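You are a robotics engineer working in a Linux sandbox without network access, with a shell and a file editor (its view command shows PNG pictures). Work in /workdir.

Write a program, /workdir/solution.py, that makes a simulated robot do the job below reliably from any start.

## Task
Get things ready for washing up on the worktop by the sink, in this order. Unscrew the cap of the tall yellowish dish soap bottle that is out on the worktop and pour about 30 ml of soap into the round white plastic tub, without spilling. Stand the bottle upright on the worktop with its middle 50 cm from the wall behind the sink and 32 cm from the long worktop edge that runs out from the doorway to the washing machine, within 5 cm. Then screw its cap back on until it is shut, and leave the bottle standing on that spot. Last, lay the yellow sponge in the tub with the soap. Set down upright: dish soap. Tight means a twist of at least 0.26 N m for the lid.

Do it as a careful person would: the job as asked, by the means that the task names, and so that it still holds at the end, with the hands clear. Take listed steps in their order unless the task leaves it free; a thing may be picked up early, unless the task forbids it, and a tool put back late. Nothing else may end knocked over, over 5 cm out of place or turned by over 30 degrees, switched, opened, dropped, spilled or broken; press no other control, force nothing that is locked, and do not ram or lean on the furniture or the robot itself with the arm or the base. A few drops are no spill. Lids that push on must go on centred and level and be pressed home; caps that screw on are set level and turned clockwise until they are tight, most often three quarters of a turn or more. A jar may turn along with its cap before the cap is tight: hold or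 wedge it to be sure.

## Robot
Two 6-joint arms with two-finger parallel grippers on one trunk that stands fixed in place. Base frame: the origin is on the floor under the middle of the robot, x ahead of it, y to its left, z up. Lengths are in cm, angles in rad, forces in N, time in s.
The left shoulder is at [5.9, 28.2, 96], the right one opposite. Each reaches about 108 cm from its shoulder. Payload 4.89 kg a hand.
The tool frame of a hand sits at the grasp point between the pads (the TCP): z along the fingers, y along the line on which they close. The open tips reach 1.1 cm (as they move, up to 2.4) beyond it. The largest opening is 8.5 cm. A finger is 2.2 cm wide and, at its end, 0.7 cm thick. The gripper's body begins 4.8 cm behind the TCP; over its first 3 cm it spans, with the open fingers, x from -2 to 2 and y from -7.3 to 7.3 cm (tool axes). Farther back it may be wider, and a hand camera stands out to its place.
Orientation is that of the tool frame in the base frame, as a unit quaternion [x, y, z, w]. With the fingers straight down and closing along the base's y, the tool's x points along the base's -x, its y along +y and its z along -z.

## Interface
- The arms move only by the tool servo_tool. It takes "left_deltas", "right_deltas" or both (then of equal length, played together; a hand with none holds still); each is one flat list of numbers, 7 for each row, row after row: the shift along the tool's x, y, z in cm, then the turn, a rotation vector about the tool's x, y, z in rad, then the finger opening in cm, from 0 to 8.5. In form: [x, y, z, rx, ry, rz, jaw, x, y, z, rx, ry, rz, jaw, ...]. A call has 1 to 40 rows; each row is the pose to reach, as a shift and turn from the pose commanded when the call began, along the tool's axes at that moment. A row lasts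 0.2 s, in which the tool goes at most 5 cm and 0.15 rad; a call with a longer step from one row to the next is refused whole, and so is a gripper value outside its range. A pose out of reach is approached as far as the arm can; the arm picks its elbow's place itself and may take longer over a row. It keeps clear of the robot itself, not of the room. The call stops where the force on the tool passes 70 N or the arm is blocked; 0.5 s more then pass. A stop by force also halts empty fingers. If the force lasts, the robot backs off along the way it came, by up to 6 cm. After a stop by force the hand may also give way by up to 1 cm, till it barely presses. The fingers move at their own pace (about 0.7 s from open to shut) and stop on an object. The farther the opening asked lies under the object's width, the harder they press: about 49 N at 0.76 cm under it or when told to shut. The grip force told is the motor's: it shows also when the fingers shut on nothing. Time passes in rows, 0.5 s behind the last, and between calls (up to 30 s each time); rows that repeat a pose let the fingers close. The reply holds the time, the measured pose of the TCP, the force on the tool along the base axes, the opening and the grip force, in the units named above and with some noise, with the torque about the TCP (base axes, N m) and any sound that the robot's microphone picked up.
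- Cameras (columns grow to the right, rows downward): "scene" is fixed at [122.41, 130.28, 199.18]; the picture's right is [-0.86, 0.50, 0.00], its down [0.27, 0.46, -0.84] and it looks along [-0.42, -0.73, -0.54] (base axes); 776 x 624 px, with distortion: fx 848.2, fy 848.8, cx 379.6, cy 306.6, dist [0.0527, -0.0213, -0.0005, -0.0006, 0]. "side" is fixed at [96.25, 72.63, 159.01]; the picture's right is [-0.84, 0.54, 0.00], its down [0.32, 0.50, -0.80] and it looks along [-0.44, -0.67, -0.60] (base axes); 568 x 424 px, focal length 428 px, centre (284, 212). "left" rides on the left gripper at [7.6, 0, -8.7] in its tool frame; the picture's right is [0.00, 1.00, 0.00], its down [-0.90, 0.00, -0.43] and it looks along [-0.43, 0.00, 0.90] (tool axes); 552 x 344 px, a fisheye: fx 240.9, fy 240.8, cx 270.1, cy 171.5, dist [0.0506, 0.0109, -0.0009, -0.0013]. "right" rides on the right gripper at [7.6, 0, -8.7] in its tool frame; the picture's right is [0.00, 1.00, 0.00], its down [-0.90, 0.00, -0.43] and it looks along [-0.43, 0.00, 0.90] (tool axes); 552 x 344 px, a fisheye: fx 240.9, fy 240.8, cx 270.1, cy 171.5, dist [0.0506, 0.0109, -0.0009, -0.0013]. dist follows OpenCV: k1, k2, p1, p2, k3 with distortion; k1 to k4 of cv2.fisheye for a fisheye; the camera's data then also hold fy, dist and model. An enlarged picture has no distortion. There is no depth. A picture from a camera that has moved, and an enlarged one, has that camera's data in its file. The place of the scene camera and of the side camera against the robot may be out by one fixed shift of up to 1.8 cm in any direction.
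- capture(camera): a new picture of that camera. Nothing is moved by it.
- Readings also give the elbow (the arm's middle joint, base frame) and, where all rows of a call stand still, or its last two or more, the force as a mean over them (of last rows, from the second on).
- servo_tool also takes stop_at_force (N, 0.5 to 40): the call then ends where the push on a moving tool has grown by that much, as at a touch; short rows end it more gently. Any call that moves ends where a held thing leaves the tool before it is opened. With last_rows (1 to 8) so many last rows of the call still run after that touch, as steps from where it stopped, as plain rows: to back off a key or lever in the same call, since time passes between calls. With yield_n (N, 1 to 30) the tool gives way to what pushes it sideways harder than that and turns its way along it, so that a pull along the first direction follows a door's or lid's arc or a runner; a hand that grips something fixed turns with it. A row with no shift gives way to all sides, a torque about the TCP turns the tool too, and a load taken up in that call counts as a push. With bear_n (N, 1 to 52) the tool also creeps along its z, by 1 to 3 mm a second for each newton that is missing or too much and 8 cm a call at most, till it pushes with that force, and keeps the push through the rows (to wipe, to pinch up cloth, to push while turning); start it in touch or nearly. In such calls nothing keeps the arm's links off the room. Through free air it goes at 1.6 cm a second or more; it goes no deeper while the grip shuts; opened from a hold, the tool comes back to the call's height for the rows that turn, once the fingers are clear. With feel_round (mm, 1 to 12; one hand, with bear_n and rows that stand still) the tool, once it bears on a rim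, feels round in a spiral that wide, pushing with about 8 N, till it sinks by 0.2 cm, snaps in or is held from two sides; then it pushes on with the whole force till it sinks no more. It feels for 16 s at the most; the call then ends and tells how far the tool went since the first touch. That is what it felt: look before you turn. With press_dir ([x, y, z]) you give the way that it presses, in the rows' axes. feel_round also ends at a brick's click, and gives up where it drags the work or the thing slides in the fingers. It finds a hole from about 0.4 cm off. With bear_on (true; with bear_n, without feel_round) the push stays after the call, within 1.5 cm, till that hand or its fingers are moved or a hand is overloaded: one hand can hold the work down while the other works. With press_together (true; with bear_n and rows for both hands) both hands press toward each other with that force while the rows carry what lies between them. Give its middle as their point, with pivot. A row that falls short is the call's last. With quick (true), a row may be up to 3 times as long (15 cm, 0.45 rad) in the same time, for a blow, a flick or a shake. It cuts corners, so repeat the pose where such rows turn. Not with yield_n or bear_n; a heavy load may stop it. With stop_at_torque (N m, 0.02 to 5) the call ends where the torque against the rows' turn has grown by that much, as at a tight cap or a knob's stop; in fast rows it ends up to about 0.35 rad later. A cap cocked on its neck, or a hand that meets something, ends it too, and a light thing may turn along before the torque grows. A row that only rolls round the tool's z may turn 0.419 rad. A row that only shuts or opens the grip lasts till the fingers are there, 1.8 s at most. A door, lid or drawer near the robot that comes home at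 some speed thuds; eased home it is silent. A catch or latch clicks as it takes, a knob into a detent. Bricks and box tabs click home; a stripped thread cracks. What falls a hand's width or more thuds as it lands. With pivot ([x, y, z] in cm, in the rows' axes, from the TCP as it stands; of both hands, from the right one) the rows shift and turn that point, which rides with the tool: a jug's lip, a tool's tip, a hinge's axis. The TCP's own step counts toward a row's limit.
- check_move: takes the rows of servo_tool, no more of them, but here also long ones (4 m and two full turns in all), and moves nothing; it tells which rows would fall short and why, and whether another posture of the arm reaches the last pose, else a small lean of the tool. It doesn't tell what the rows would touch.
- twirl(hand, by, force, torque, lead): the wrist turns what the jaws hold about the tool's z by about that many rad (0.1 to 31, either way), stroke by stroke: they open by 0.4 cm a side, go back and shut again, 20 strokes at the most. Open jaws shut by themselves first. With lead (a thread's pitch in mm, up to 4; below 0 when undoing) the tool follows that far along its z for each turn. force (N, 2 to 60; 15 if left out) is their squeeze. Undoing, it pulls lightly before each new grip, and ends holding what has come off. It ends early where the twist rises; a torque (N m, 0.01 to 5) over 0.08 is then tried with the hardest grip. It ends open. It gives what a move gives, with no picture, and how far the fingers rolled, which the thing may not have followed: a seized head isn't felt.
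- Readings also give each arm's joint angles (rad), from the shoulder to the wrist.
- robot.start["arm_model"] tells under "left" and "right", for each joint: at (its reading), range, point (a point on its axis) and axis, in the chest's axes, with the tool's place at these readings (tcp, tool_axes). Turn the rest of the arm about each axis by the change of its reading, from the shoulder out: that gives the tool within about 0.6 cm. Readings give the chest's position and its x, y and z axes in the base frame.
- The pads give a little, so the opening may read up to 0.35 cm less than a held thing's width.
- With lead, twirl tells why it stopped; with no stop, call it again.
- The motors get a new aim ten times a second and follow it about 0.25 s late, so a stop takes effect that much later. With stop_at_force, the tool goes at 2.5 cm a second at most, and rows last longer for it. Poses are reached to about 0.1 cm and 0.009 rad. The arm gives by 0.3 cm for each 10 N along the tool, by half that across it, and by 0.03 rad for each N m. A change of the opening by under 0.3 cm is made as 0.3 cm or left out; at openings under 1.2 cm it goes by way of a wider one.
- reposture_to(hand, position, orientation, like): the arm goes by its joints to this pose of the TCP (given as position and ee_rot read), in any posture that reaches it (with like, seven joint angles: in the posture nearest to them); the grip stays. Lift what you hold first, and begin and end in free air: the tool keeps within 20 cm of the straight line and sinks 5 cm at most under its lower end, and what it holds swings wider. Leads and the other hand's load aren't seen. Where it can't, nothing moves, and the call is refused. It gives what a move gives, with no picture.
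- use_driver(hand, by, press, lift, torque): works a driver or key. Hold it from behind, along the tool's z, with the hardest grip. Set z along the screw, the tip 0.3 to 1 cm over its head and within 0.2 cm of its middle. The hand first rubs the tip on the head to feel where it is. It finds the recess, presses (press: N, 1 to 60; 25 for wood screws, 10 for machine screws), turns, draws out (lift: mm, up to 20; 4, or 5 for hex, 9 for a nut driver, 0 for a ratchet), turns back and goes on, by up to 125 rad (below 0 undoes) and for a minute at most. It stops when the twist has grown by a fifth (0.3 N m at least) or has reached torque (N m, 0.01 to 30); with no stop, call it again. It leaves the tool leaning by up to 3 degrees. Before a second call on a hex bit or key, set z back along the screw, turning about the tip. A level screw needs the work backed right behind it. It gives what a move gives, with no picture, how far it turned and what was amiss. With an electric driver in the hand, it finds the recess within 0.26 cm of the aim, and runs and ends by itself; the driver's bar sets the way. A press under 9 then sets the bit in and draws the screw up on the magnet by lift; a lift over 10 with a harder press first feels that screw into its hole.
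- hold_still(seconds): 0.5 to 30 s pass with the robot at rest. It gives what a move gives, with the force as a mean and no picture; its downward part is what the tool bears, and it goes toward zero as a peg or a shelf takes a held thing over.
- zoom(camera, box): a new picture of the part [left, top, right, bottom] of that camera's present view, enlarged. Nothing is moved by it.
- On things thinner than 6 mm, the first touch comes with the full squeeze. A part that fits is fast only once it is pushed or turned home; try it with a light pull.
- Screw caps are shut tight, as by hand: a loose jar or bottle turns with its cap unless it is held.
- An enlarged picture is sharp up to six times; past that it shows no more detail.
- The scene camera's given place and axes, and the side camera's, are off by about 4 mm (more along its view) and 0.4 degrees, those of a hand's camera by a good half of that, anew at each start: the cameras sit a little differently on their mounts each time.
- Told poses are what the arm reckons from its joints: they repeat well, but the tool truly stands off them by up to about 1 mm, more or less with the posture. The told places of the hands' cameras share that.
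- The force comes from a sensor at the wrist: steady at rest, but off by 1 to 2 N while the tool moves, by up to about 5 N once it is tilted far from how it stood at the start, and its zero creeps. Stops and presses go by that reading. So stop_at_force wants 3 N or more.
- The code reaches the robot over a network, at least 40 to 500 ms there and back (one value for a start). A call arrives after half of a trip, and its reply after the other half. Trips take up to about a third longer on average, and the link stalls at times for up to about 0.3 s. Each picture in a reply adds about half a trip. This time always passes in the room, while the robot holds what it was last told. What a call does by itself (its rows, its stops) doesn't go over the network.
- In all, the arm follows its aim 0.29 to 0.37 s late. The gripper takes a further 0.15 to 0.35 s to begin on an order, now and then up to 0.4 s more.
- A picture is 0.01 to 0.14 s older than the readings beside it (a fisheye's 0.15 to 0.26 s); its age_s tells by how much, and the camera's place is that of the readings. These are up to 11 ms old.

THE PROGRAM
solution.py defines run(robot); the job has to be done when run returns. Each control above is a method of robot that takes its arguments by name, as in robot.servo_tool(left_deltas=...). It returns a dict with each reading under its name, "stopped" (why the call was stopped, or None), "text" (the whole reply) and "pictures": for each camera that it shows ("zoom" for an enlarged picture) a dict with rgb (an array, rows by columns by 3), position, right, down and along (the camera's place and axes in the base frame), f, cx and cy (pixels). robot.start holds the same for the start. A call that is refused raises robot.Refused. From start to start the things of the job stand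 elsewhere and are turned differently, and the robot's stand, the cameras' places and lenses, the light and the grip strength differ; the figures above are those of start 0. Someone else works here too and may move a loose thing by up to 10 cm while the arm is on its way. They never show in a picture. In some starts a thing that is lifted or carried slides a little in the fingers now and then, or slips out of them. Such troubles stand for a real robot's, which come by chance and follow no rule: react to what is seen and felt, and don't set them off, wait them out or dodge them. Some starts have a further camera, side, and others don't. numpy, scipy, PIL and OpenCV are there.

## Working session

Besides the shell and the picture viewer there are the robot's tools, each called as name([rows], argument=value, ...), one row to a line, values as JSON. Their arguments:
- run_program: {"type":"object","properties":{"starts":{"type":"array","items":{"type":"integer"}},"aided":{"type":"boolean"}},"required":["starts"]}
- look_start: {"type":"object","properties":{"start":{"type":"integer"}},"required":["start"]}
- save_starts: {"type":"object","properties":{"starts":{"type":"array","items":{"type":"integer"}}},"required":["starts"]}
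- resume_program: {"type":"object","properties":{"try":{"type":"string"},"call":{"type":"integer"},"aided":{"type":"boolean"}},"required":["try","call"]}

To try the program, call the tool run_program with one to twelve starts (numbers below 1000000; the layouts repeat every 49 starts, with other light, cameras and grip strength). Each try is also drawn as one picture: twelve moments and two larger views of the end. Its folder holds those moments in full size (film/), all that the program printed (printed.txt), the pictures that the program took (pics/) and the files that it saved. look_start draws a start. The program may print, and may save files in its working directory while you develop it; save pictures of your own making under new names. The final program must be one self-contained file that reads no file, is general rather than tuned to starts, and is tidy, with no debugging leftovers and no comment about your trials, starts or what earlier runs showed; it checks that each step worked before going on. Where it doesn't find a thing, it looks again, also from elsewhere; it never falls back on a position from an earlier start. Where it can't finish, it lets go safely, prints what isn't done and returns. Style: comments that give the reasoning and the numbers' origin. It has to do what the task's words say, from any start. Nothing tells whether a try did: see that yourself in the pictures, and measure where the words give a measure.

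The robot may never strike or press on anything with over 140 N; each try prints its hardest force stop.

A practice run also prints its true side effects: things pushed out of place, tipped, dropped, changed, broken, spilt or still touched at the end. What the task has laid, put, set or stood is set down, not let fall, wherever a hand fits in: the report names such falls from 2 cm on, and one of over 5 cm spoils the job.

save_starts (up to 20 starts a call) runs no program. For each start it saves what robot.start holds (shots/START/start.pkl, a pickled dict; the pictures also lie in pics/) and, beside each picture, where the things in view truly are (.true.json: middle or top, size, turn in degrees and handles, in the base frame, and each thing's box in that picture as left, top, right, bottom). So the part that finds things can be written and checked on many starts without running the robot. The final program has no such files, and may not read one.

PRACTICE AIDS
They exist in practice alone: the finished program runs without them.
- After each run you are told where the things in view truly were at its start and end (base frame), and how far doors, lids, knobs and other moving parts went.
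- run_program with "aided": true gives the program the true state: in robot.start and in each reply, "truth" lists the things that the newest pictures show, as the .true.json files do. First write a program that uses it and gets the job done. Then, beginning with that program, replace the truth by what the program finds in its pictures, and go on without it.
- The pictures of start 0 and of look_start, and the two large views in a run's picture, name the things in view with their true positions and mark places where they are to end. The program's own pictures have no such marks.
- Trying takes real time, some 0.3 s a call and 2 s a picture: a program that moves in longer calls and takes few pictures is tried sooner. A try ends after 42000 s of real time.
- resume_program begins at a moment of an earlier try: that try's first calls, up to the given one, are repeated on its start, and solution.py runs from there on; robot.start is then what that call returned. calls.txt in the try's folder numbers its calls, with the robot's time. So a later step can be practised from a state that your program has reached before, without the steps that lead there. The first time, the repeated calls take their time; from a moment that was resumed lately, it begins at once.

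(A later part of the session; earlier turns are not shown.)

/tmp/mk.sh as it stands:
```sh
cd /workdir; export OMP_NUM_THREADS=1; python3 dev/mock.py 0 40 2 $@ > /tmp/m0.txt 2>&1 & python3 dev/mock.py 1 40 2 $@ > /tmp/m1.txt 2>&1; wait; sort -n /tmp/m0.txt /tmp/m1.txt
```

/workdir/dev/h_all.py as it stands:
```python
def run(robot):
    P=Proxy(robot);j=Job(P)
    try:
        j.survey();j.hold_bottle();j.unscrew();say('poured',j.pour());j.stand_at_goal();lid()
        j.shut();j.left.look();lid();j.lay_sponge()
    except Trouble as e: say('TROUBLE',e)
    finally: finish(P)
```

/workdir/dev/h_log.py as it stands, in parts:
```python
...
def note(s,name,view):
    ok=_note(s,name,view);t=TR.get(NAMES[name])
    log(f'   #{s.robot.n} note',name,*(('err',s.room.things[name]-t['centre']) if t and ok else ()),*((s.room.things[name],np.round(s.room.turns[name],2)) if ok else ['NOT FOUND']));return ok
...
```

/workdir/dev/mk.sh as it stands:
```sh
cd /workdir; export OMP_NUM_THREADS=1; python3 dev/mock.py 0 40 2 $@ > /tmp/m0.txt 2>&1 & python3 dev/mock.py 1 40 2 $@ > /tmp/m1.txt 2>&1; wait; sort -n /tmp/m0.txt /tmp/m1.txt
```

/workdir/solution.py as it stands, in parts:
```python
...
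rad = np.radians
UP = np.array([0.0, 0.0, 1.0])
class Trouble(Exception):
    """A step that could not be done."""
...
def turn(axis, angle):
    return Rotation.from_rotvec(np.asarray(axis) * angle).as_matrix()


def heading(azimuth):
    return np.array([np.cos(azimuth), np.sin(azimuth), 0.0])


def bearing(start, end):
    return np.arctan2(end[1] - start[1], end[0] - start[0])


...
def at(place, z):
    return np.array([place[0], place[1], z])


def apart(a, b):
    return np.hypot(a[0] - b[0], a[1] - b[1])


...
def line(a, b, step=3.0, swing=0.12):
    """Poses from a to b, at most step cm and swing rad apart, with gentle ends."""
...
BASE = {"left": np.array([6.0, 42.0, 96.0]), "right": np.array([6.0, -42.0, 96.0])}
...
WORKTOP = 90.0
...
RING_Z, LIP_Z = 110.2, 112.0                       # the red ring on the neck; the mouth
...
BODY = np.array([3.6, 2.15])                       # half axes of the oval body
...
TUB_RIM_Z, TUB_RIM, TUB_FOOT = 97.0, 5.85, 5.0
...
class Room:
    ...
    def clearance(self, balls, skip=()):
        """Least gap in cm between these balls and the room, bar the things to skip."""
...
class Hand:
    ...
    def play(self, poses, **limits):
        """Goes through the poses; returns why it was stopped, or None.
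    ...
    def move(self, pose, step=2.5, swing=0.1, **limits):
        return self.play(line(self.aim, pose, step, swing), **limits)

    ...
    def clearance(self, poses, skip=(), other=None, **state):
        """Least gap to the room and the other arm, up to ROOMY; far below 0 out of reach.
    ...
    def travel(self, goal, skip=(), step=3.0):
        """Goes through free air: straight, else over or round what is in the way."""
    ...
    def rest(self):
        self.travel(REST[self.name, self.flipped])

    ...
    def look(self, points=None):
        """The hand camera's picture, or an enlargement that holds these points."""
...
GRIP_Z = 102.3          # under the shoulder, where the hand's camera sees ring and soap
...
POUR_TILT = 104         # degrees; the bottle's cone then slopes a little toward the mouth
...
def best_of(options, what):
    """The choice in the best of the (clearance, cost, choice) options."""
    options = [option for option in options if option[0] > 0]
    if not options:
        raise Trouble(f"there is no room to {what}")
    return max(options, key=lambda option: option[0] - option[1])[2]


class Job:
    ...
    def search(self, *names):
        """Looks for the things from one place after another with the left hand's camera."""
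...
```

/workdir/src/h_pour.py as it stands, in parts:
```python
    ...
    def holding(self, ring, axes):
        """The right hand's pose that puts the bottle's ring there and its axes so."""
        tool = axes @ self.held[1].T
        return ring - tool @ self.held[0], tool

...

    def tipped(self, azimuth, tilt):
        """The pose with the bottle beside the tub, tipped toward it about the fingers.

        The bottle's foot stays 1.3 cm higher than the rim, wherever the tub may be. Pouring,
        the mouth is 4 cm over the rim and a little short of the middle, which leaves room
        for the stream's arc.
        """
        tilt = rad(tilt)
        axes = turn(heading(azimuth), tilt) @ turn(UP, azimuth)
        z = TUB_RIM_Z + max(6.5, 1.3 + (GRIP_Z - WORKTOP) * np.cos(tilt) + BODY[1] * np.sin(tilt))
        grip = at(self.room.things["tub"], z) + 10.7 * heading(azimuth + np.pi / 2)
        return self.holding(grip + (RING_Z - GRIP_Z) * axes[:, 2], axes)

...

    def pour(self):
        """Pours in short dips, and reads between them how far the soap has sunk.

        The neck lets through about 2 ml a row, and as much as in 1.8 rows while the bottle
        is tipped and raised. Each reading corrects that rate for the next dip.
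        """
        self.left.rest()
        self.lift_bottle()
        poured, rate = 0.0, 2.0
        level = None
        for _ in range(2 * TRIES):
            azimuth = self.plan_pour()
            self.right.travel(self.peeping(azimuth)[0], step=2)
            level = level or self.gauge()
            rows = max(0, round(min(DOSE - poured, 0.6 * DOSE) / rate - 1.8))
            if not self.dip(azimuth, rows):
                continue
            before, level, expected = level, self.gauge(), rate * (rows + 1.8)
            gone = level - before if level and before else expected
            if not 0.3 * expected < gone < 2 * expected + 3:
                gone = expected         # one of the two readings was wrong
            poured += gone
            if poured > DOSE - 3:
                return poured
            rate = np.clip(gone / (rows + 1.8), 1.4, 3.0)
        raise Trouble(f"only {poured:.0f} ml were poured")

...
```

```bash
cd /workdir; python3 - <<'E'
s=open('src/h_pour.py').read()
a=s.index('    def tipped(');b=s.index('    def pour(self)')
s=s[:a]+'''    def tipped(self, target, azimuth, tilt):
        """The pose with the bottle beside a target in the tub, tipped toward it about the fingers.

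        The bottle's foot stays 1.3 cm higher than the rim, wherever the tub may be. Pouring,
        the mouth is 4 cm over the rim and 1 cm short of the target, for the stream's arc.
        """
        tilt = rad(tilt)
        axes = turn(heading(azimuth), tilt) @ turn(UP, azimuth)
        z = TUB_RIM_Z + max(6.5, 1.3 + (GRIP_Z - WORKTOP) * np.cos(tilt) + BODY[1] * np.sin(tilt))
        grip = at(target, z) + 10.7 * heading(azimuth + np.pi / 2)
        return self.holding(grip + (RING_Z - GRIP_Z) * axes[:, 2], axes)

    def peeping(self, target, azimuth):
        """Poses from upright to 60 degrees, at which no soap runs yet. The hand is drawn back,
        which keeps it in reach and gives its camera a view of the tub."""
        return [self.tipped(target - 5 * heading(azimuth), azimuth, tilt)
                for tilt in (0, 3, *range(9, 58, 8), 60)]

    def plan_pour(self):
        """The target in the tub, its middle if that is in easy reach, and the hand's azimuth."""
        tub = self.room.things["tub"]
        toward = bearing(BASE["right"], tub)
        options = []
        for short in (0, 2):
            for off in rad(np.arange(-60, 61, 4)):
                aim = tub - short * heading(toward), toward + off
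                poses = [self.tipped(*aim, tilt) for tilt in (60, 75, 90, POUR_TILT + 4)]
                options.append((self.right.clearance(poses + self.peeping(*aim)[::3], ["tub"]),
                                abs(off) + 0.6 * short, aim))
        return best_of(options, "pour")

    def dip(self, aim, rows):
        """Pours for so many rows of 0.2 s, if the tub is in its place; tells whether it was."""
        right, things = self.right, self.room.things
        way, tub = self.peeping(*aim), things["tub"]
        right.move(way[0])
        stopped = right.play(way)
        seen = not stopped and self.note("tub", right.look())
        in_place = seen and apart(things["tub"], tub) < 1.5
        if in_place:
            things["tub"] = tub         # the look from above was the better one
            tilts = [63, *np.linspace(68, POUR_TILT, 6)]
            tilts += [POUR_TILT] * rows + tilts[-2::-1] + [60, 60]
            stopped = right.play(line(way[-1], self.tipped(*aim, 60), step=2)
                                 + [self.tipped(*aim, tilt) for tilt in tilts])
        right.play(line(right.aim, way[-1], step=2) + way[::-1])
        if stopped:
            raise Trouble(f"the pouring was stopped: {stopped}")
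        if not seen:
            self.search("tub")
            self.left.rest()
        return in_place

'''+s[b:]
s=s.replace('''            azimuth = self.plan_pour()
            self.right.travel(self.peeping(azimuth)[0], step=2)''','''            aim = self.plan_pour()
            self.right.travel(self.peeping(*aim)[0], step=2)''').replace('self.dip(azimuth, rows)','self.dip(aim, rows)')
open('src/h_pour.py','w').write(s)
E
bash dev/mk.sh | grep -v "b \[32. 50.\].* $"; python3 dev/make.py dev/h_log.py dev/h_all.py; python3 -m py_compile solution.py
```

```text
10  [ 48. -40.] b [32. 50.] t [37.1 30. ] 1 -1.5 ['unscrew', 'put_cap_down', 'lower'] 255 3.6 Trouble('the left hand has no clear way')['lay_sponge', 'travel']
11  [ 48. -35.] b [32. 50.] t [46.1 44.9] 1 -1.5 ['unscrew', 'put_cap_down', 'lower'] 251 3.6 Trouble('the left hand has no clear way')['lay_sponge', 'travel']
15  [ 43. -40.] b [32. 50.] t [34.2 30.6] 0 -1.5 ['unscrew', 'put_cap_down', 'lower'] 242 2.8 Trouble('the left hand has no clear way')['lay_sponge', 'travel']
23  [ 38. -50.] b [32. 50.] t [47.2 27.1] 1 -1.5 ['unscrew', 'put_cap_down', 'lower'] 267 4.7 Trouble('the right hand has no clear way')['lay_sponge', 'travel']
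```

run_program(starts=[0,2,6,9,18,26], aided=true)

```text
start 0: the program ran to its end; ended at 351 s after 163 calls; force stops 0; side effects: none; picture: runs/015_start0/film.png
truly, at the start (base frame, cm): dish soap middle [76.7, 33.0, 101.0], turned -43.0 degrees; food tub middle [64.0, 3.6, 93.5], turned -30.0 degrees; sink side worktop top [74.0, 6.0, 90.0], turned 180.0 degrees; sponge middle [65.0, -23.5, 93.0]
truly, at the end (base frame, cm): dish soap middle [78.7, 14.8, 101.0], turned 10.0 degrees; food tub middle [63.9, 2.7, 93.5], turned -30.0 degrees; sink side worktop top [74.0, 6.0, 90.0], turned 180.0 degrees; sponge middle [63.9, 2.6, 94.7]; lid middle [78.7, 14.8, 111.6], turned 61.0 degrees; cleaning cloth middle [63.5, -21.9, 90.7], its own corners [[73.4, -10.6, 90.4], [71.0, -16.2, 90.8], [61.7, -32.4, 90.2], [71.9, -31.3, 90.3]], 60% lying open; full kitchen roll middle [79.2, -25.5, 100.7], turned 180.0 degrees; thin kitchen roll middle [92.4, -21.2, 102.3], turned 180.0 degrees; roll holder middle [90.5, -21.2, 103.7], turned 180.0 degrees; glass cleaner middle [91.7, -30.4, 103.2], turned 35.0 degrees; spray trigger middle [89.5, -32.0, 111.1], turned to -0.0 degrees (shut 0.0, open 20.0)
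truly, parts that move: citrus press lever turns from 0 (shut) to 76 (open) degrees: -0 at the start, -0 to -0 on the way, -0 at the end; coffee mill crank turns from 0 (shut) to 360 (open) degrees: -0 at the start, -0 to -0 on the way, -0 at the end; coffee mill drawer slides from 0 (shut) to 75 (open) mm: -0 at the start, -0 to -0 on the way, -0 at the end; spray trigger turns from 0 (shut) to 20 (open) degrees: -0 at the start, -0 to -0 on the way, -0 at the end
poured 29.39399999999935

start 2: the program ran to its end; ended at 329 s after 152 calls; force stops 0; side effects: none; picture: runs/015_start2/film.png
truly, at the start (base frame, cm): dish soap middle [60.3, 23.2, 101.0], turned 170.0 degrees; food tub middle [84.7, -12.2, 93.5], turned -88.0 degrees; sink side worktop top [79.0, -4.0, 90.0], turned 180.0 degrees; sponge middle [70.0, -33.5, 93.0]; lid middle [60.3, 23.2, 111.5], turned 170.0 degrees; cleaning cloth middle [68.5, -31.9, 90.7], its own corners [[78.4, -20.7, 90.4], [76.1, -26.3, 90.8], [66.7, -42.4, 90.2], [76.9, -41.4, 90.3]], 60% lying open
truly, at the end (base frame, cm): dish soap middle [84.8, 5.6, 101.0], turned -153.0 degrees; food tub middle [85.5, -12.2, 93.5], turned -89.0 degrees; sink side worktop top [79.0, -4.0, 90.0], turned 180.0 degrees; sponge middle [85.6, -12.2, 94.5]; lid middle [84.8, 5.6, 111.6], turned -122.0 degrees; thin kitchen roll middle [97.4, -31.2, 102.3], turned 180.0 degrees; full kitchen roll middle [84.2, -35.5, 100.7], turned 180.0 degrees; roll holder middle [95.5, -31.2, 103.7], turned 180.0 degrees; cleaning cloth middle [68.8, -32.0, 90.7], its own corners [[78.7, -20.6, 90.4], [76.4, -26.3, 90.8], [66.8, -42.4, 90.2], [77.3, -41.4, 90.3]], 60% lying open; glass cleaner middle [96.7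, -40.4, 103.2], turned 35.0 degrees; spray trigger middle [94.4, -42.0, 111.1], turned to -0.0 degrees (shut 0.0, open 20.0)
truly, parts that move: coffee mill crank turns from 0 (shut) to 360 (open) degrees: -0 at the start, -0 to -0 on the way, -0 at the end; coffee mill drawer slides from 0 (shut) to 75 (open) mm: -0 at the start, -0 to -0 on the way, -0 at the end; citrus press lever turns from 0 (shut) to 76 (open) degrees: -0 at the start, -0 to -0 on the way, -0 at the end; spray trigger turns from 0 (shut) to 20 (open) degrees: -0 at the start, -0 to -0 on the way, -0 at the end
poured 29.80799999999934

start 6: the program ran to its end; ended at 328 s after 150 calls; force stops 0; side effects: none; picture: runs/015_start6/film.png
truly, at the start (base frame, cm): dish soap middle [52.4, 21.5, 101.0], turned -100.0 degrees; food tub middle [59.9, 1.7, 93.5], turned 148.0 degrees; sink side worktop top [74.0, -4.0, 90.0], turned 180.0 degrees; sponge middle [65.0, -33.5, 93.0]; lid middle [52.4, 21.5, 111.5], turned -100.0 degrees; cleaning cloth middle [63.5, -31.9, 90.7], its own corners [[73.4, -20.7, 90.4], [71.1, -26.3, 90.8], [61.7, -42.4, 90.2], [71.9, -41.3, 90.3]], 60% lying open
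truly, at the end (base frame, cm): dish soap middle [80.1, 4.9, 101.0], turned -150.0 degrees; food tub middle [59.8, 0.6, 93.5], turned 147.0 degrees; sink side worktop top [74.0, -4.0, 90.0], turned 180.0 degrees; sponge middle [59.9, 0.5, 94.4]; lid middle [80.1, 4.9, 111.6], turned -116.0 degrees; cleaning cloth middle [63.5, -31.9, 90.7], its own corners [[73.4, -20.6, 90.4], [71.1, -26.3, 90.8], [61.7, -42.4, 90.2], [71.9, -41.3, 90.3]], 60% lying open; full kitchen roll middle [79.2, -35.5, 100.7], turned 180.0 degrees
truly, parts that move: coffee mill drawer slides from 0 (shut) to 75 (open) mm: -0 at the start, -0 to -0 on the way, -0 at the end; coffee mill crank turns from 0 (shut) to 360 (open) degrees: -0 at the start, -0 to -0 on the way, -0 at the end; citrus press lever turns from 0 (shut) to 76 (open) degrees: -0 at the start, -0 to -0 on the way, -0 at the end; spray trigger turns from 0 (shut) to 20 (open) degrees: -0 at the start, -0 to -0 on the way, -0 at the end
poured 32.70599999999931

start 9: the program ran to its end; ended at 358 s after 141 calls; force stops 0; side effects: none; picture: runs/015_start9/film.png
truly, at the start (base frame, cm): dish soap middle [66.3, 29.8, 101.0], turned -134.0 degrees; food tub middle [58.9, -7.4, 93.5], turned 113.0 degrees; sink side worktop top [69.0, 1.0, 90.0], turned 180.0 degrees; sponge middle [60.0, -28.5, 93.0]; lid middle [66.3, 29.8, 111.5], turned -134.0 degrees
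truly, at the end (base frame, cm): dish soap middle [75.2, 10.2, 101.0], turned -154.0 degrees; food tub middle [58.8, -8.1, 93.5], turned 114.0 degrees; sink side worktop top [69.0, 1.0, 90.0], turned 180.0 degrees; sponge middle [58.9, -8.2, 94.6]; lid middle [75.2, 10.2, 111.6], turned -129.0 degrees; cleaning cloth middle [58.5, -26.9, 90.7], its own corners [[68.4, -15.6, 90.4], [66.0, -21.2, 90.8], [56.7, -37.4, 90.2], [66.8, -36.3, 90.3]], 60% lying open; full kitchen roll middle [74.2, -30.5, 100.7], turned 180.0 degrees; thin kitchen roll middle [87.4, -26.2, 102.3], turned 180.0 degrees; roll holder middle [85.5, -26.2, 103.7], turned 180.0 degrees; spray trigger middle [84.5, -37.0, 111.1], turned to -0.0 degrees (shut 0.0, open 20.0); glass cleaner middle [86.7, -35.4, 103.2], turned 35.0 degrees
truly, parts that move: coffee mill crank turns from 0 (shut) to 360 (open) degrees: -0 at the start, -0 to -0 on the way, -0 at the end; citrus press lever turns from 0 (shut) to 76 (open) degrees: -0 at the start, -0 to -0 on the way, -0 at the end; coffee mill drawer slides from 0 (shut) to 75 (open) mm: -0 at the start, -0 to -0 on the way, -0 at the end; spray trigger turns from 0 (shut) to 20 (open) degrees: -0 at the start, -0 to -0 on the way, -0 at the end
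poured 34.361999999999256

start 18: the program ran to its end; ended at 331 s after 139 calls; force stops 0; side effects: none; picture: runs/015_start18/film.png
truly, at the start (base frame, cm): dish soap middle [54.2, 35.0, 101.0], turned 92.0 degrees; food tub middle [63.1, -1.6, 93.5], turned 134.0 degrees; sink side worktop top [74.0, -4.0, 90.0], turned 180.0 degrees; sponge middle [65.0, -33.5, 93.0]; lid middle [54.2, 35.0, 111.5], turned 92.0 degrees; cleaning cloth middle [63.5, -31.9, 90.7], its own corners [[73.4, -20.7, 90.4], [71.1, -26.3, 90.8], [61.7, -42.4, 90.2], [71.9, -41.3, 90.3]], 60% lying open
truly, at the end (base frame, cm): dish soap middle [79.8, 5.3, 101.0], turned 24.0 degrees; food tub middle [63.1, -2.2, 93.5], turned 134.0 degrees; sink side worktop top [74.0, -4.0, 90.0], turned 180.0 degrees; sponge middle [63.2, -2.3, 94.3]; lid middle [79.8, 5.3, 111.6], turned 95.0 degrees; cleaning cloth middle [63.4, -32.0, 90.7], its own corners [[73.4, -20.6, 90.4], [71.0, -26.3, 90.8], [61.6, -42.4, 90.2], [71.8, -41.4, 90.3]], 60% lying open; full kitchen roll middle [79.2, -35.5, 100.7], turned 180.0 degrees; thin kitchen roll middle [92.4, -31.2, 102.3], turned 180.0 degrees; roll holder middle [90.5, -31.2, 103.7], turned 180.0 degrees
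truly, parts that move: coffee mill crank turns from 0 (shut) to 360 (open) degrees: -0 at the start, -0 to -0 on the way, -0 at the end; coffee mill drawer slides from 0 (shut) to 75 (open) mm: -0 at the start, -0 to -0 on the way, -0 at the end; citrus press lever turns from 0 (shut) to 76 (open) degrees: -0 at the start, -0 to -0 on the way, -0 at the end; spray trigger turns from 0 (shut) to 20 (open) degrees: -0 at the start, -0 to -0 on the way, -0 at the end
poured 29.807999999999367

start 26: the program ran to its end; ended at 509 s after 261 calls; force stops 0; side effects: dish soap is still touched; picture: runs/015_start26/film.png
truly, at the start (base frame, cm): dish soap middle [58.3, 27.0, 101.0], turned -99.0 degrees; food tub middle [71.6, 5.1, 93.5], turned -2.0 degrees; sink side worktop top [79.0, 1.0, 90.0], turned 180.0 degrees; sponge middle [70.0, -28.5, 93.0]; lid middle [58.3, 27.0, 111.5], turned -99.0 degrees
truly, at the end (base frame, cm): dish soap middle [85.2, 9.8, 101.0], turned -153.0 degrees; food tub middle [71.6, 5.1, 93.5], turned -2.0 degrees; sink side worktop top [79.0, 1.0, 90.0], turned 180.0 degrees; sponge middle [70.0, -28.5, 93.0]; lid middle [82.9, 26.8, 90.8], turned 149.0 degrees; water glass middle [86.0, 48.5, 94.8], turned 180.0 degrees; citrus press middle [103.3, 36.0, 102.6], turned -90.0 degrees; coffee mill crank middle [95.0, 53.2, 109.4], turned to -0.0 degrees (shut 0.0, open 360.0); coffee mill drawer middle [93.0, 59.0, 93.0], slid to -0.0 (shut 0.0, open 7.5); coffee mill middle [95.0, 59.0, 98.9], turned -90.0 degrees; thin kitchen roll middle [97.4, -26.2, 102.3], turned 180.0 degrees; roll holder middle [95.5, -26.2, 103.7], turned 180.0 degrees; citrus press lever middle [108.2, 36.0, 126.1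], turned to -0.0 degrees (shut 0.0, open 76.0); full kitchen roll middle [84.2, -30.5, 100.7], turned 180.0 degrees; cleaning cloth middle [68.5, -26.9, 90.7], its own corners [[78.4, -15.7, 90.4], [76.1, -21.3, 90.8], [66.7, -37.4, 90.2], [76.9, -36.4, 90.3]], 60% lying open; orange half middle [124.0, 29.9, 91.8], turned 180.0 degrees
truly, parts that move: coffee mill drawer slides from 0 (shut) to 75 (open) mm: -0 at the start, -0 to -0 on the way, -0 at the end; coffee mill crank turns from 0 (shut) to 360 (open) degrees: -0 at the start, -0 to -0 on the way, -0 at the end; citrus press lever turns from 0 (shut) to 76 (open) degrees: -0 at the start, -0 to -0 on the way, -0 at the end
poured 27.323999999999415
TROUBLE the cap could not be set on the neck
```

```bash
cd /workdir; awk '/stand_at_goal/{f=1} f' runs/015_start0/log.txt | cut -c1-330 | head -90
```

```text
#98 206s stand_at_goal -> None
   lid [56.6, 36.3, 90.8] -68.0 0 bottle [78.7, 14.9, 101.0] 12.0 0
   #99 211.0 |l [54.14, 36.51, 98.23] F[-0.1, 0.4, -0.3] T[-0.04, -0.02, -0.02] w6.52 g0.1 
   #100 note cap err [ 0.15 -0.1   0.  ] [56.75 36.2  90.8 ] [0. 0. 1.]
#100 211s hover -> None
   #101 212.4 |l [54.14, 36.52, 98.26] F[-0.1, 0.4, -0.2] T[-0.04, 0.0, -0.01] w6.52 g0.1 
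   #102 215.6 |l [56.22, 36.2, 92.64] F[-0.6, -0.6, 0.6] T[0.08, -0.02, 0.04] w6.52 g0.0 
   #103 note cap err [ 0.15 -0.13  0.  ] [56.75 36.17 90.8 ] [0. 0. 1.]
   #104 216.8 |l [56.22, 36.2, 92.65] F[-0.4, -0.3, 0.7] T[0.04, 0.02, 0.03] w6.52 g0.1 
   #105 218.8 |l [56.22, 36.2, 92.65] F[-0.4, -0.4, 0.7] T[0.05, 0.0, 0.04] w3.15 g49.4 
#105 219s take_cap -> True
   ~lid now [56.6, 36.2, 93.8] -68.0 0
   #106 220.5 |l [56.21, 36.2, 95.66] F[-0.2, 0.5, -1.0] T[-0.07, -0.07, -0.03] w3.15 g49.2 
#106 220s lift_cap -> None
#106 220s pick_cap -> 0.3490658503988659
   ~lid now [79.0, 15.3, 115.8] -78.0 2
   #107 229.1 |l [78.69, 15.39, 117.59] F[-0.5, 0.6, 0.0] T[-0.11, -0.05, -0.01] w3.12 g48.8 
   ~lid now [79.0, 15.1, 114.3] -44.0 2
   #108 231.6 |l [78.61, 14.95, 116.08] F[0.0, 0.1, 0.0] T[0.0, 0.03, 0.0] w3.12 g48.8 
      find_round -> [ 78.82  14.85 110.34] [-0.5 -0.2]
      find_round -> [ 79.11  14.98 114.34] [1.7 0.3]
   #110 233.5 |l [78.42, 14.83, 116.05] F[0.5, -0.6, -0.2] T[0.09, 0.07, 0.03] w3.12 g49.1 
      find_round -> [ 78.85  14.84 110.38] [-0.6 -0.1]
      find_round -> [ 78.93  14.85 114.34] [1.6 0.3]
   #112 235.3 |l [78.28, 14.8, 116.06] F[1.0, 0.0, -0.7] T[0.03, 0.13, 0.02] w3.12 g49.1 
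      find_round -> [ 78.83  14.85 110.35] [-0.5 -0.1]
      find_round -> [ 78.79  14.82 114.31] [1.6 0.2]
#113 235s centre_cap -> (array([ 78.79,  14.82, 114.31]), np.float64(3.956601613464784))
   ~lid now [78.6, 14.9, 113.3] -44.0 2
   #114 237.3 |l [78.29, 14.8, 115.07] F[-0.6, -0.1, 0.0] T[0.02, -0.06, 0.01] w3.12 g48.9 
   #115 239.1 |l [78.28, 14.78, 114.65] F[0.0, -0.6, 0.8] T[0.08, -0.04, 0.03] w3.12 g48.9 |r [79.11, 15.03, 102.28] F[-0.8, 0.8, 0.1] T[0.05, 0.0, -0.13] w4.2 g40.6 ["stopped in row 6 (left hand): the force on the tool changed by as much as was asked; the commanded pose now lies on the row's line, as far along as the tool got"]
   ~lid now [78.6, 14.9, 114.2] -41.0 2
   #116 240.4 |l [78.28, 14.79, 116.01] F[0.2, -0.1, -0.9] T[0.03, -0.01, -0.02] w3.12 g48.9 
      find_round -> [ 78.84  14.85 110.41] [-0.6 -0.1]
      find_round -> [ 78.73  14.8  114.3 ] [1.4 0.1]
   #118 242.0 |l [78.33, 14.87, 116.05] F[0.2, -0.4, -0.5] T[0.06, 0.03, 0.02] w3.12 g48.8 
      find_round -> [ 78.83  14.85 110.35] [-0.5 -0.1]
      find_round -> [ 78.76  14.88 114.33] [1.5 0. ]
#119 242s centre_cap -> (array([ 78.76,  14.88, 114.33]), np.float64(3.9795621877522223))
   ~lid now [78.6, 14.9, 113.2] -41.0 2
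   #120 244.1 |l [78.33, 14.88, 115.01] F[-0.1, -0.4, -0.2] T[0.07, 0.01, 0.03] w3.12 g48.7 
   ~lid now [78.7, 14.9, 111.9] -41.0 0
   #121 246.5 |l [78.39, 14.84, 113.66] F[0.6, -0.2, 0.5] T[-0.05, -0.14, 0.02] w3.12 g48.6 |r [79.09, 15.04, 102.27] F[-1.3, 0.2, -0.2] T[0.08, 0.0, -0.04] w4.2 g41.1 ["stopped in row 9 (left hand): the force on the tool changed by as much as was asked; the commanded pose now lies on the row's line, as far along as the tool got
#121 246s seat_cap -> [ 78.76  14.88 111.94]
   #122 253.2 |l [78.6, 15.18, 113.58] F[-0.5, -0.9, -0.6] T[-0.18, -0.29, 0.05] w3.12 g48.9 
   #123 255.0 |l [78.6, 15.18, 113.58] F[-0.6, -0.2, -0.3] T[-0.01, -0.09, 0.03] w4.6 g0.1 
   #124 258.3 |l [78.23, 14.76, 113.44] F[0.6, -0.4, -0.1] T[0.07, 0.1, 0.03] w4.6 g0.2 
   #125 259.8 |l [78.23, 14.76, 113.45] F[0.4, 1.5, 0.3] T[-0.01, 0.1, 0.01] w3.12 g49.0 
#125 260s regrip_cap -> [ 78.75  14.94 111.88]
   #126 266.6 |l [78.36, 15.31, 113.36] F[1.0, -0.7, -0.1] T[-0.12, -0.22, 0.05] w3.12 g48.7 
   #127 268.1 |l [78.28, 15.36, 113.37] F[-0.2, 0.0, -0.1] T[-0.03, -0.03, 0.0] w4.6 g0.0 
   #128 271.4 |l [78.21, 14.83, 113.32] F[0.4, -0.5, -0.3] T[0.08, 0.07, 0.04] w4.6 g0.0 
   #129 272.9 |l [78.23, 14.82, 113.31] F[0.3, -0.3, 0.0] T[-0.06, 0.01, -0.02] w3.15 g49.1 
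#129 273s regrip_cap -> [ 78.75  14.94 111.82]
   #130 279.6 |l [78.42, 15.39, 113.26] F[-0.7, -1.4, 0.2] T[-0.03, -0.09, 0.04] w3.15 g49.0 
   #131 281.2 |l [78.42, 15.39, 113.25] F[-0.6, -0.1, -0.2] T[-0.01, -0.09, 0.01] w4.64 g0.1 
   #132 284.5 |l [78.21, 14.83, 113.27] F[0.1, 0.0, -0.6] T[0.01, 0.0, 0.0] w4.64 g0.0 
   #133 286.0 |l [78.2, 14.82, 113.28] F[0.6, -0.4, -0.2] T[0.01, 0.06, 0.0] w3.15 g48.0 
#133 286s regrip_cap -> [ 78.75  14.93 111.76]
   #134 291.7 |l [78.26, 15.21, 113.23] F[-0.2, -0.6, 0.0] T[0.04, 0.02, -0.12] w3.15 g47.8 |r [79.11, 15.04, 102.27] F[0.3, 0.3, -0.1] T[0.07, 0.01, 0.18] w4.2 g40.6 ['stopped in row 22 (left hand): the torque grew by the amount asked; the commanded pose is now the measured one']
#134 292s tighten -> True
   #135 293.4 |l [78.27, 15.21, 113.22] F[0.0, -0.1, -0.2] T[0.0, 0.0, 0.0] w6.52 g0.1 
   #136 295.0 |l [76.56, 16.4, 118.89] F[-0.3, 0.2, -0.7] T[-0.05, -0.04, -0.01] w6.52 g0.1 
   #137 296.7 |r [79.11, 15.03, 102.27] F[0.2, 0.1, -0.1] T[0.05, 0.02, -0.02] w8.51 g0.0 
   #138 298.8 |r [67.79, 11.44, 104.03] F[0.6, 0.7, 0.1] T[0.02, 0.06, -0.07] w8.51 g0.1 
   #139 304.4 |r [37.95, -11.99, 112.03] F[-1.0, 0.0, 0.1] T[0.06, 0.0, -0.08] w8.51 g0.1 
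#139 304s shut -> None
   lid [78.7, 14.8, 111.6] 61.0 0 bottle [78.7, 14.8, 101.0] 10.0 0
   #141 308.4 |l [49.99, 23.09, 132.26] F[-0.2, -0.2, -0.2] T[0.02, -0.01, 0.0] w6.52 g0.1 
   #142 note sponge err [-0.4  -0.15  0.53] [ 64.6  -23.65  93.53] 1.6
   #143 note sponge err [-0.88  0.95  1.1 ] [ 64.12 -22.55  94.1 ] 1.54
   #143 note tub err [ 0.  -0.1  3.5] [64.   3.5 97. ] [0. 0. 1.]
   #144 note tub err [ 0.1 -0.1  3.5] [64.1  3.5 97. ] [0. 0. 1.]
#144 308s search -> None
   #145 315.9 |l [64.08, -21.26, 102.22] F[0.1, 0.3, 0.3] T[-0.04, 0.0, 0.01] w8.51 g0.1 
   #146 note sponge err [-0.1   0.46  0.53] [ 64.9  -23.04  93.53] 1.58
#146 316s hover -> None
   #147 317.4 |l [64.93, -21.71, 101.84] F[-0.5, 0.1, -0.2] T[-0.03, -0.08, 0.03] w8.51 g0.0 
   #148 320.6 |l [64.94, -22.88, 95.95] F[-0.5, 0.3, -0.1] T[-0.05, -0.09, 0.02] w8.51 g0.0 
   #149 323.0 |l [64.93, -22.84, 96.02] F[-0.1, 0.6, 2.2] T[-0.1, -0.02, 0.01] w4.16 g3.9 
   ~sponge now [65.0, -23.5, 94.4] None None
   #150 324.3 |l [64.93, -22.84, 97.94] F[0.1, 0.2, -1.2] T[-0.06, 0.0, 0.0] w4.16 g3.0 
#150 324s pick_sponge -> (<<run_path>.Hand object at 0x7f14e11797f0>, np.float64(0.17453292519943295), np.float64(-1.632414646628157))
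   ~sponge now [64.0, 3.1, 100.7] None None
   #152 330.2 |l [64.04, 3.74, 104.27] F[-0.8, -0.4, -0.2] T[0.04, -0.15, 0.02] w4.16 g2.8 
   #154 note tub err [0.  0.1 3.5] [64.   3.7 97. ] [0. 0. 1.]
   ~sponge now [64.0, 3.3, 98.8] None None
   #155 331.9 |l [64.03, 3.93, 102.39] F[-0.4, -0.3, -0.3] T[0.02, -0.08, 0.01] w4.16 g3.1 
   ~food tub now [63.9, 2.7, 93.5] -30.0 0
   ~sponge now [64.0, 2.5, 94.0] None None
```

```bash
cd /workdir; awk '/stand_at_goal/{f=1} f' runs/015_start26/log.txt | cut -c1-230 | head -70
```

```text
#81 180s stand_at_goal -> None
   lid [70.8, 38.9, 90.8] 158.0 0 bottle [85.2, 9.8, 101.0] -153.0 1
   #82 185.7 |l [68.12, 39.31, 98.31] F[-0.6, 0.9, 0.1] T[-0.1, -0.1, -0.09] w6.52 g0.1 
   #83 note cap err [-0.11  0.27  0.  ] [70.69 39.17 90.8 ] [0. 0. 1.]
#83 186s hover -> None
   #84 187.3 |l [68.1, 39.32, 98.32] F[-0.7, 1.1, -0.6] T[-0.13, -0.13, -0.1] w6.52 g0.0 
   #85 190.7 |l [70.1, 39.21, 92.62] F[-0.8, 0.5, 1.0] T[-0.04, -0.06, -0.06] w6.52 g0.1 
   #86 note cap err [-0.12  0.27  0.  ] [70.68 39.17 90.8 ] [0. 0. 1.]
   #87 192.1 |l [70.11, 39.21, 92.62] F[-0.6, 0.6, 0.9] T[-0.05, -0.05, -0.07] w6.52 g0.0 
   #88 194.2 |l [70.11, 39.21, 92.62] F[-0.6, 1.0, 1.3] T[-0.11, -0.03, -0.07] w3.11 g49.9 
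#88 194s take_cap -> True
   ~lid now [70.8, 39.2, 93.8] 158.0 0
   #89 196.0 |l [70.05, 39.21, 95.56] F[-1.1, 1.0, -0.3] T[-0.12, -0.17, -0.09] w3.11 g50.3 
#89 196s lift_cap -> None
#89 196s pick_cap -> 0.3490658503988659
   ~lid now [84.9, 9.9, 115.9] 138.0 0
   #90 204.9 |l [84.2, 10.16, 117.65] F[-0.6, 0.1, 0.8] T[0.02, -0.05, -0.02] w3.11 g49.7 
   ~lid now [84.8, 9.9, 114.3] 173.0 0
   #91 207.6 |l [84.1, 9.73, 116.07] F[-0.4, 1.4, 0.3] T[-0.2, -0.03, -0.09] w3.11 g49.9 
      find_round -> [ 84.94  10.27 110.32] [-0.8  0.9]
      find_round -> None
   #93 210.2 |l [84.09, 9.74, 116.51] F[-1.5, 1.0, -0.1] T[-0.14, -0.18, -0.11] w3.11 g50.0 
      find_round -> [ 84.98  10.31 110.34] [-0.9  0.9]
      find_round -> None
   #95 212.5 |l [84.09, 9.75, 116.9] F[-0.7, 1.0, -0.8] T[-0.11, -0.1, -0.09] w3.11 g49.9 
      find_round -> [ 84.97  10.29 110.33] [-0.9  0.8]
      find_round -> None
   #97 214.8 |l [84.11, 9.75, 117.34] F[-0.7, 1.1, -0.5] T[-0.12, -0.09, -0.08] w3.11 g49.5 
      find_round -> [ 84.94  10.28 110.32] [-0.8  0.9]
      find_round -> None
   #99 217.3 |l [84.11, 9.76, 117.73] F[-1.0, 0.8, 0.1] T[-0.1, -0.11, -0.08] w3.11 g49.8 
      find_round -> [ 84.96  10.28 110.3 ] [-0.9  0.8]
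      find_round -> None
   #101 219.6 |l [84.07, 9.75, 118.14] F[-0.7, 1.0, -0.3] T[-0.14, -0.07, -0.09] w3.11 g50.1 
      find_round -> [ 84.95  10.28 110.31] [-1.   0.7]
      find_round -> None
   #103 222.2 |l [84.12, 9.65, 118.54] F[-1.0, 0.5, 0.1] T[-0.06, -0.09, -0.07] w3.11 g50.1 
#103 222s centre_cap -> None
   ~lid now [84.8, 9.9, 118.2] 173.0 0
   #104 223.3 |l [84.1, 9.74, 120.02] F[-0.4, 0.4, -0.2] T[-0.04, -0.04, -0.07] w3.11 g49.7 
#104 223s seat_cap -> None
   ~lid now [82.8, 26.8, 92.8] 149.0 0
   #105 230.6 |l [82.15, 26.94, 94.6] F[-0.4, 0.8, 1.0] T[-0.1, -0.03, -0.07] w3.11 g50.3 
   ~lid now [82.8, 26.8, 90.8] 149.0 0
   #106 233.5 |l [82.1, 26.92, 92.61] F[-0.1, 0.5, 1.6] T[-0.03, 0.02, -0.05] w3.11 g49.1 |r [84.68, 9.83, 102.31] F[-0.9, -0.4, 2.2] T[-0.19, 0.17, -0.07] w4.28 g46.4 ["stopped in row 11 (left hand): the force on the tool changed
   #107 235.4 |l [82.09, 26.92, 92.61] F[-0.4, 0.7, 0.7] T[-0.07, -0.02, -0.06] w6.52 g0.1 
   #108 237.1 |l [80.16, 27.38, 98.2] F[-0.5, 0.5, 0.1] T[-0.06, -0.09, -0.05] w6.52 g0.1 
   #109 note cap err [0.01 0.28 0.  ] [82.81 27.08 90.8 ] [0. 0. 1.]
#109 237s put_cap_down -> None
   #110 238.8 |l [80.2, 27.51, 98.32] F[-0.3, 0.9, -0.1] T[-0.11, -0.06, -0.07] w6.52 g0.0 
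   #111 note cap err [-0.02  0.3   0.  ] [82.78 27.1  90.8 ] [0. 0. 1.]
#111 239s hover -> None
   #112 240.4 |l [80.24, 27.65, 98.31] F[-0.8, 0.7, 0.0] T[-0.08, -0.12, -0.07] w6.52 g0.1 
   #113 243.8 |l [82.17, 27.18, 92.63] F[-0.6, 0.4, 0.6] T[-0.07, -0.07, -0.04] w6.52 g0.0 
   #114 note cap err [0.02 0.28 0.  ] [82.82 27.08 90.8 ] [0. 0. 1.]
   #115 245.4 |l [82.16, 27.19, 92.62] F[-0.7, 0.7, 0.6] T[-0.11, -0.08, -0.05] w6.52 g0.0 
   #116 247.7 |l [82.18, 27.18, 92.64] F[-0.9, 0.6, 0.5] T[-0.07, -0.1, -0.08] w3.11 g49.6 
#116 248s take_cap -> True
   ~lid now [83.0, 27.0, 93.7] 149.0 0
   #117 249.5 |l [82.28, 27.15, 95.59] F[-0.9, 0.9, -0.5] T[-0.14, -0.15, -0.08] w3.11 g50.2 
#117 250s lift_cap -> None
#117 250s pick_cap -> 0.3490658503988659
   ~lid now [84.8, 9.9, 115.7] 138.0 0
   #118 256.4 |l [84.18, 10.17, 117.57] F[-0.9, 1.3, 1.0] T[-0.13, -0.1, -0.06] w3.11 g50.2 
   ~lid now [84.8, 9.8, 114.2] 173.0 0
   #119 259.0 |l [84.12, 9.62, 116.05] F[-1.0, 0.8, 0.4] T[-0.07, -0.11, -0.09] w3.11 g50.1 
      find_round -> [ 84.97  10.26 110.31] [-0.7  0.7]
      find_round -> None
   #121 261.4 |l [84.14, 9.64, 116.44] F[-0.8, 0.7, -0.5] T[-0.07, -0.11, -0.08] w3.11 g50.4 
      find_round -> [ 84.98  10.27 110.3 ] [-0.9  0.7]
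```

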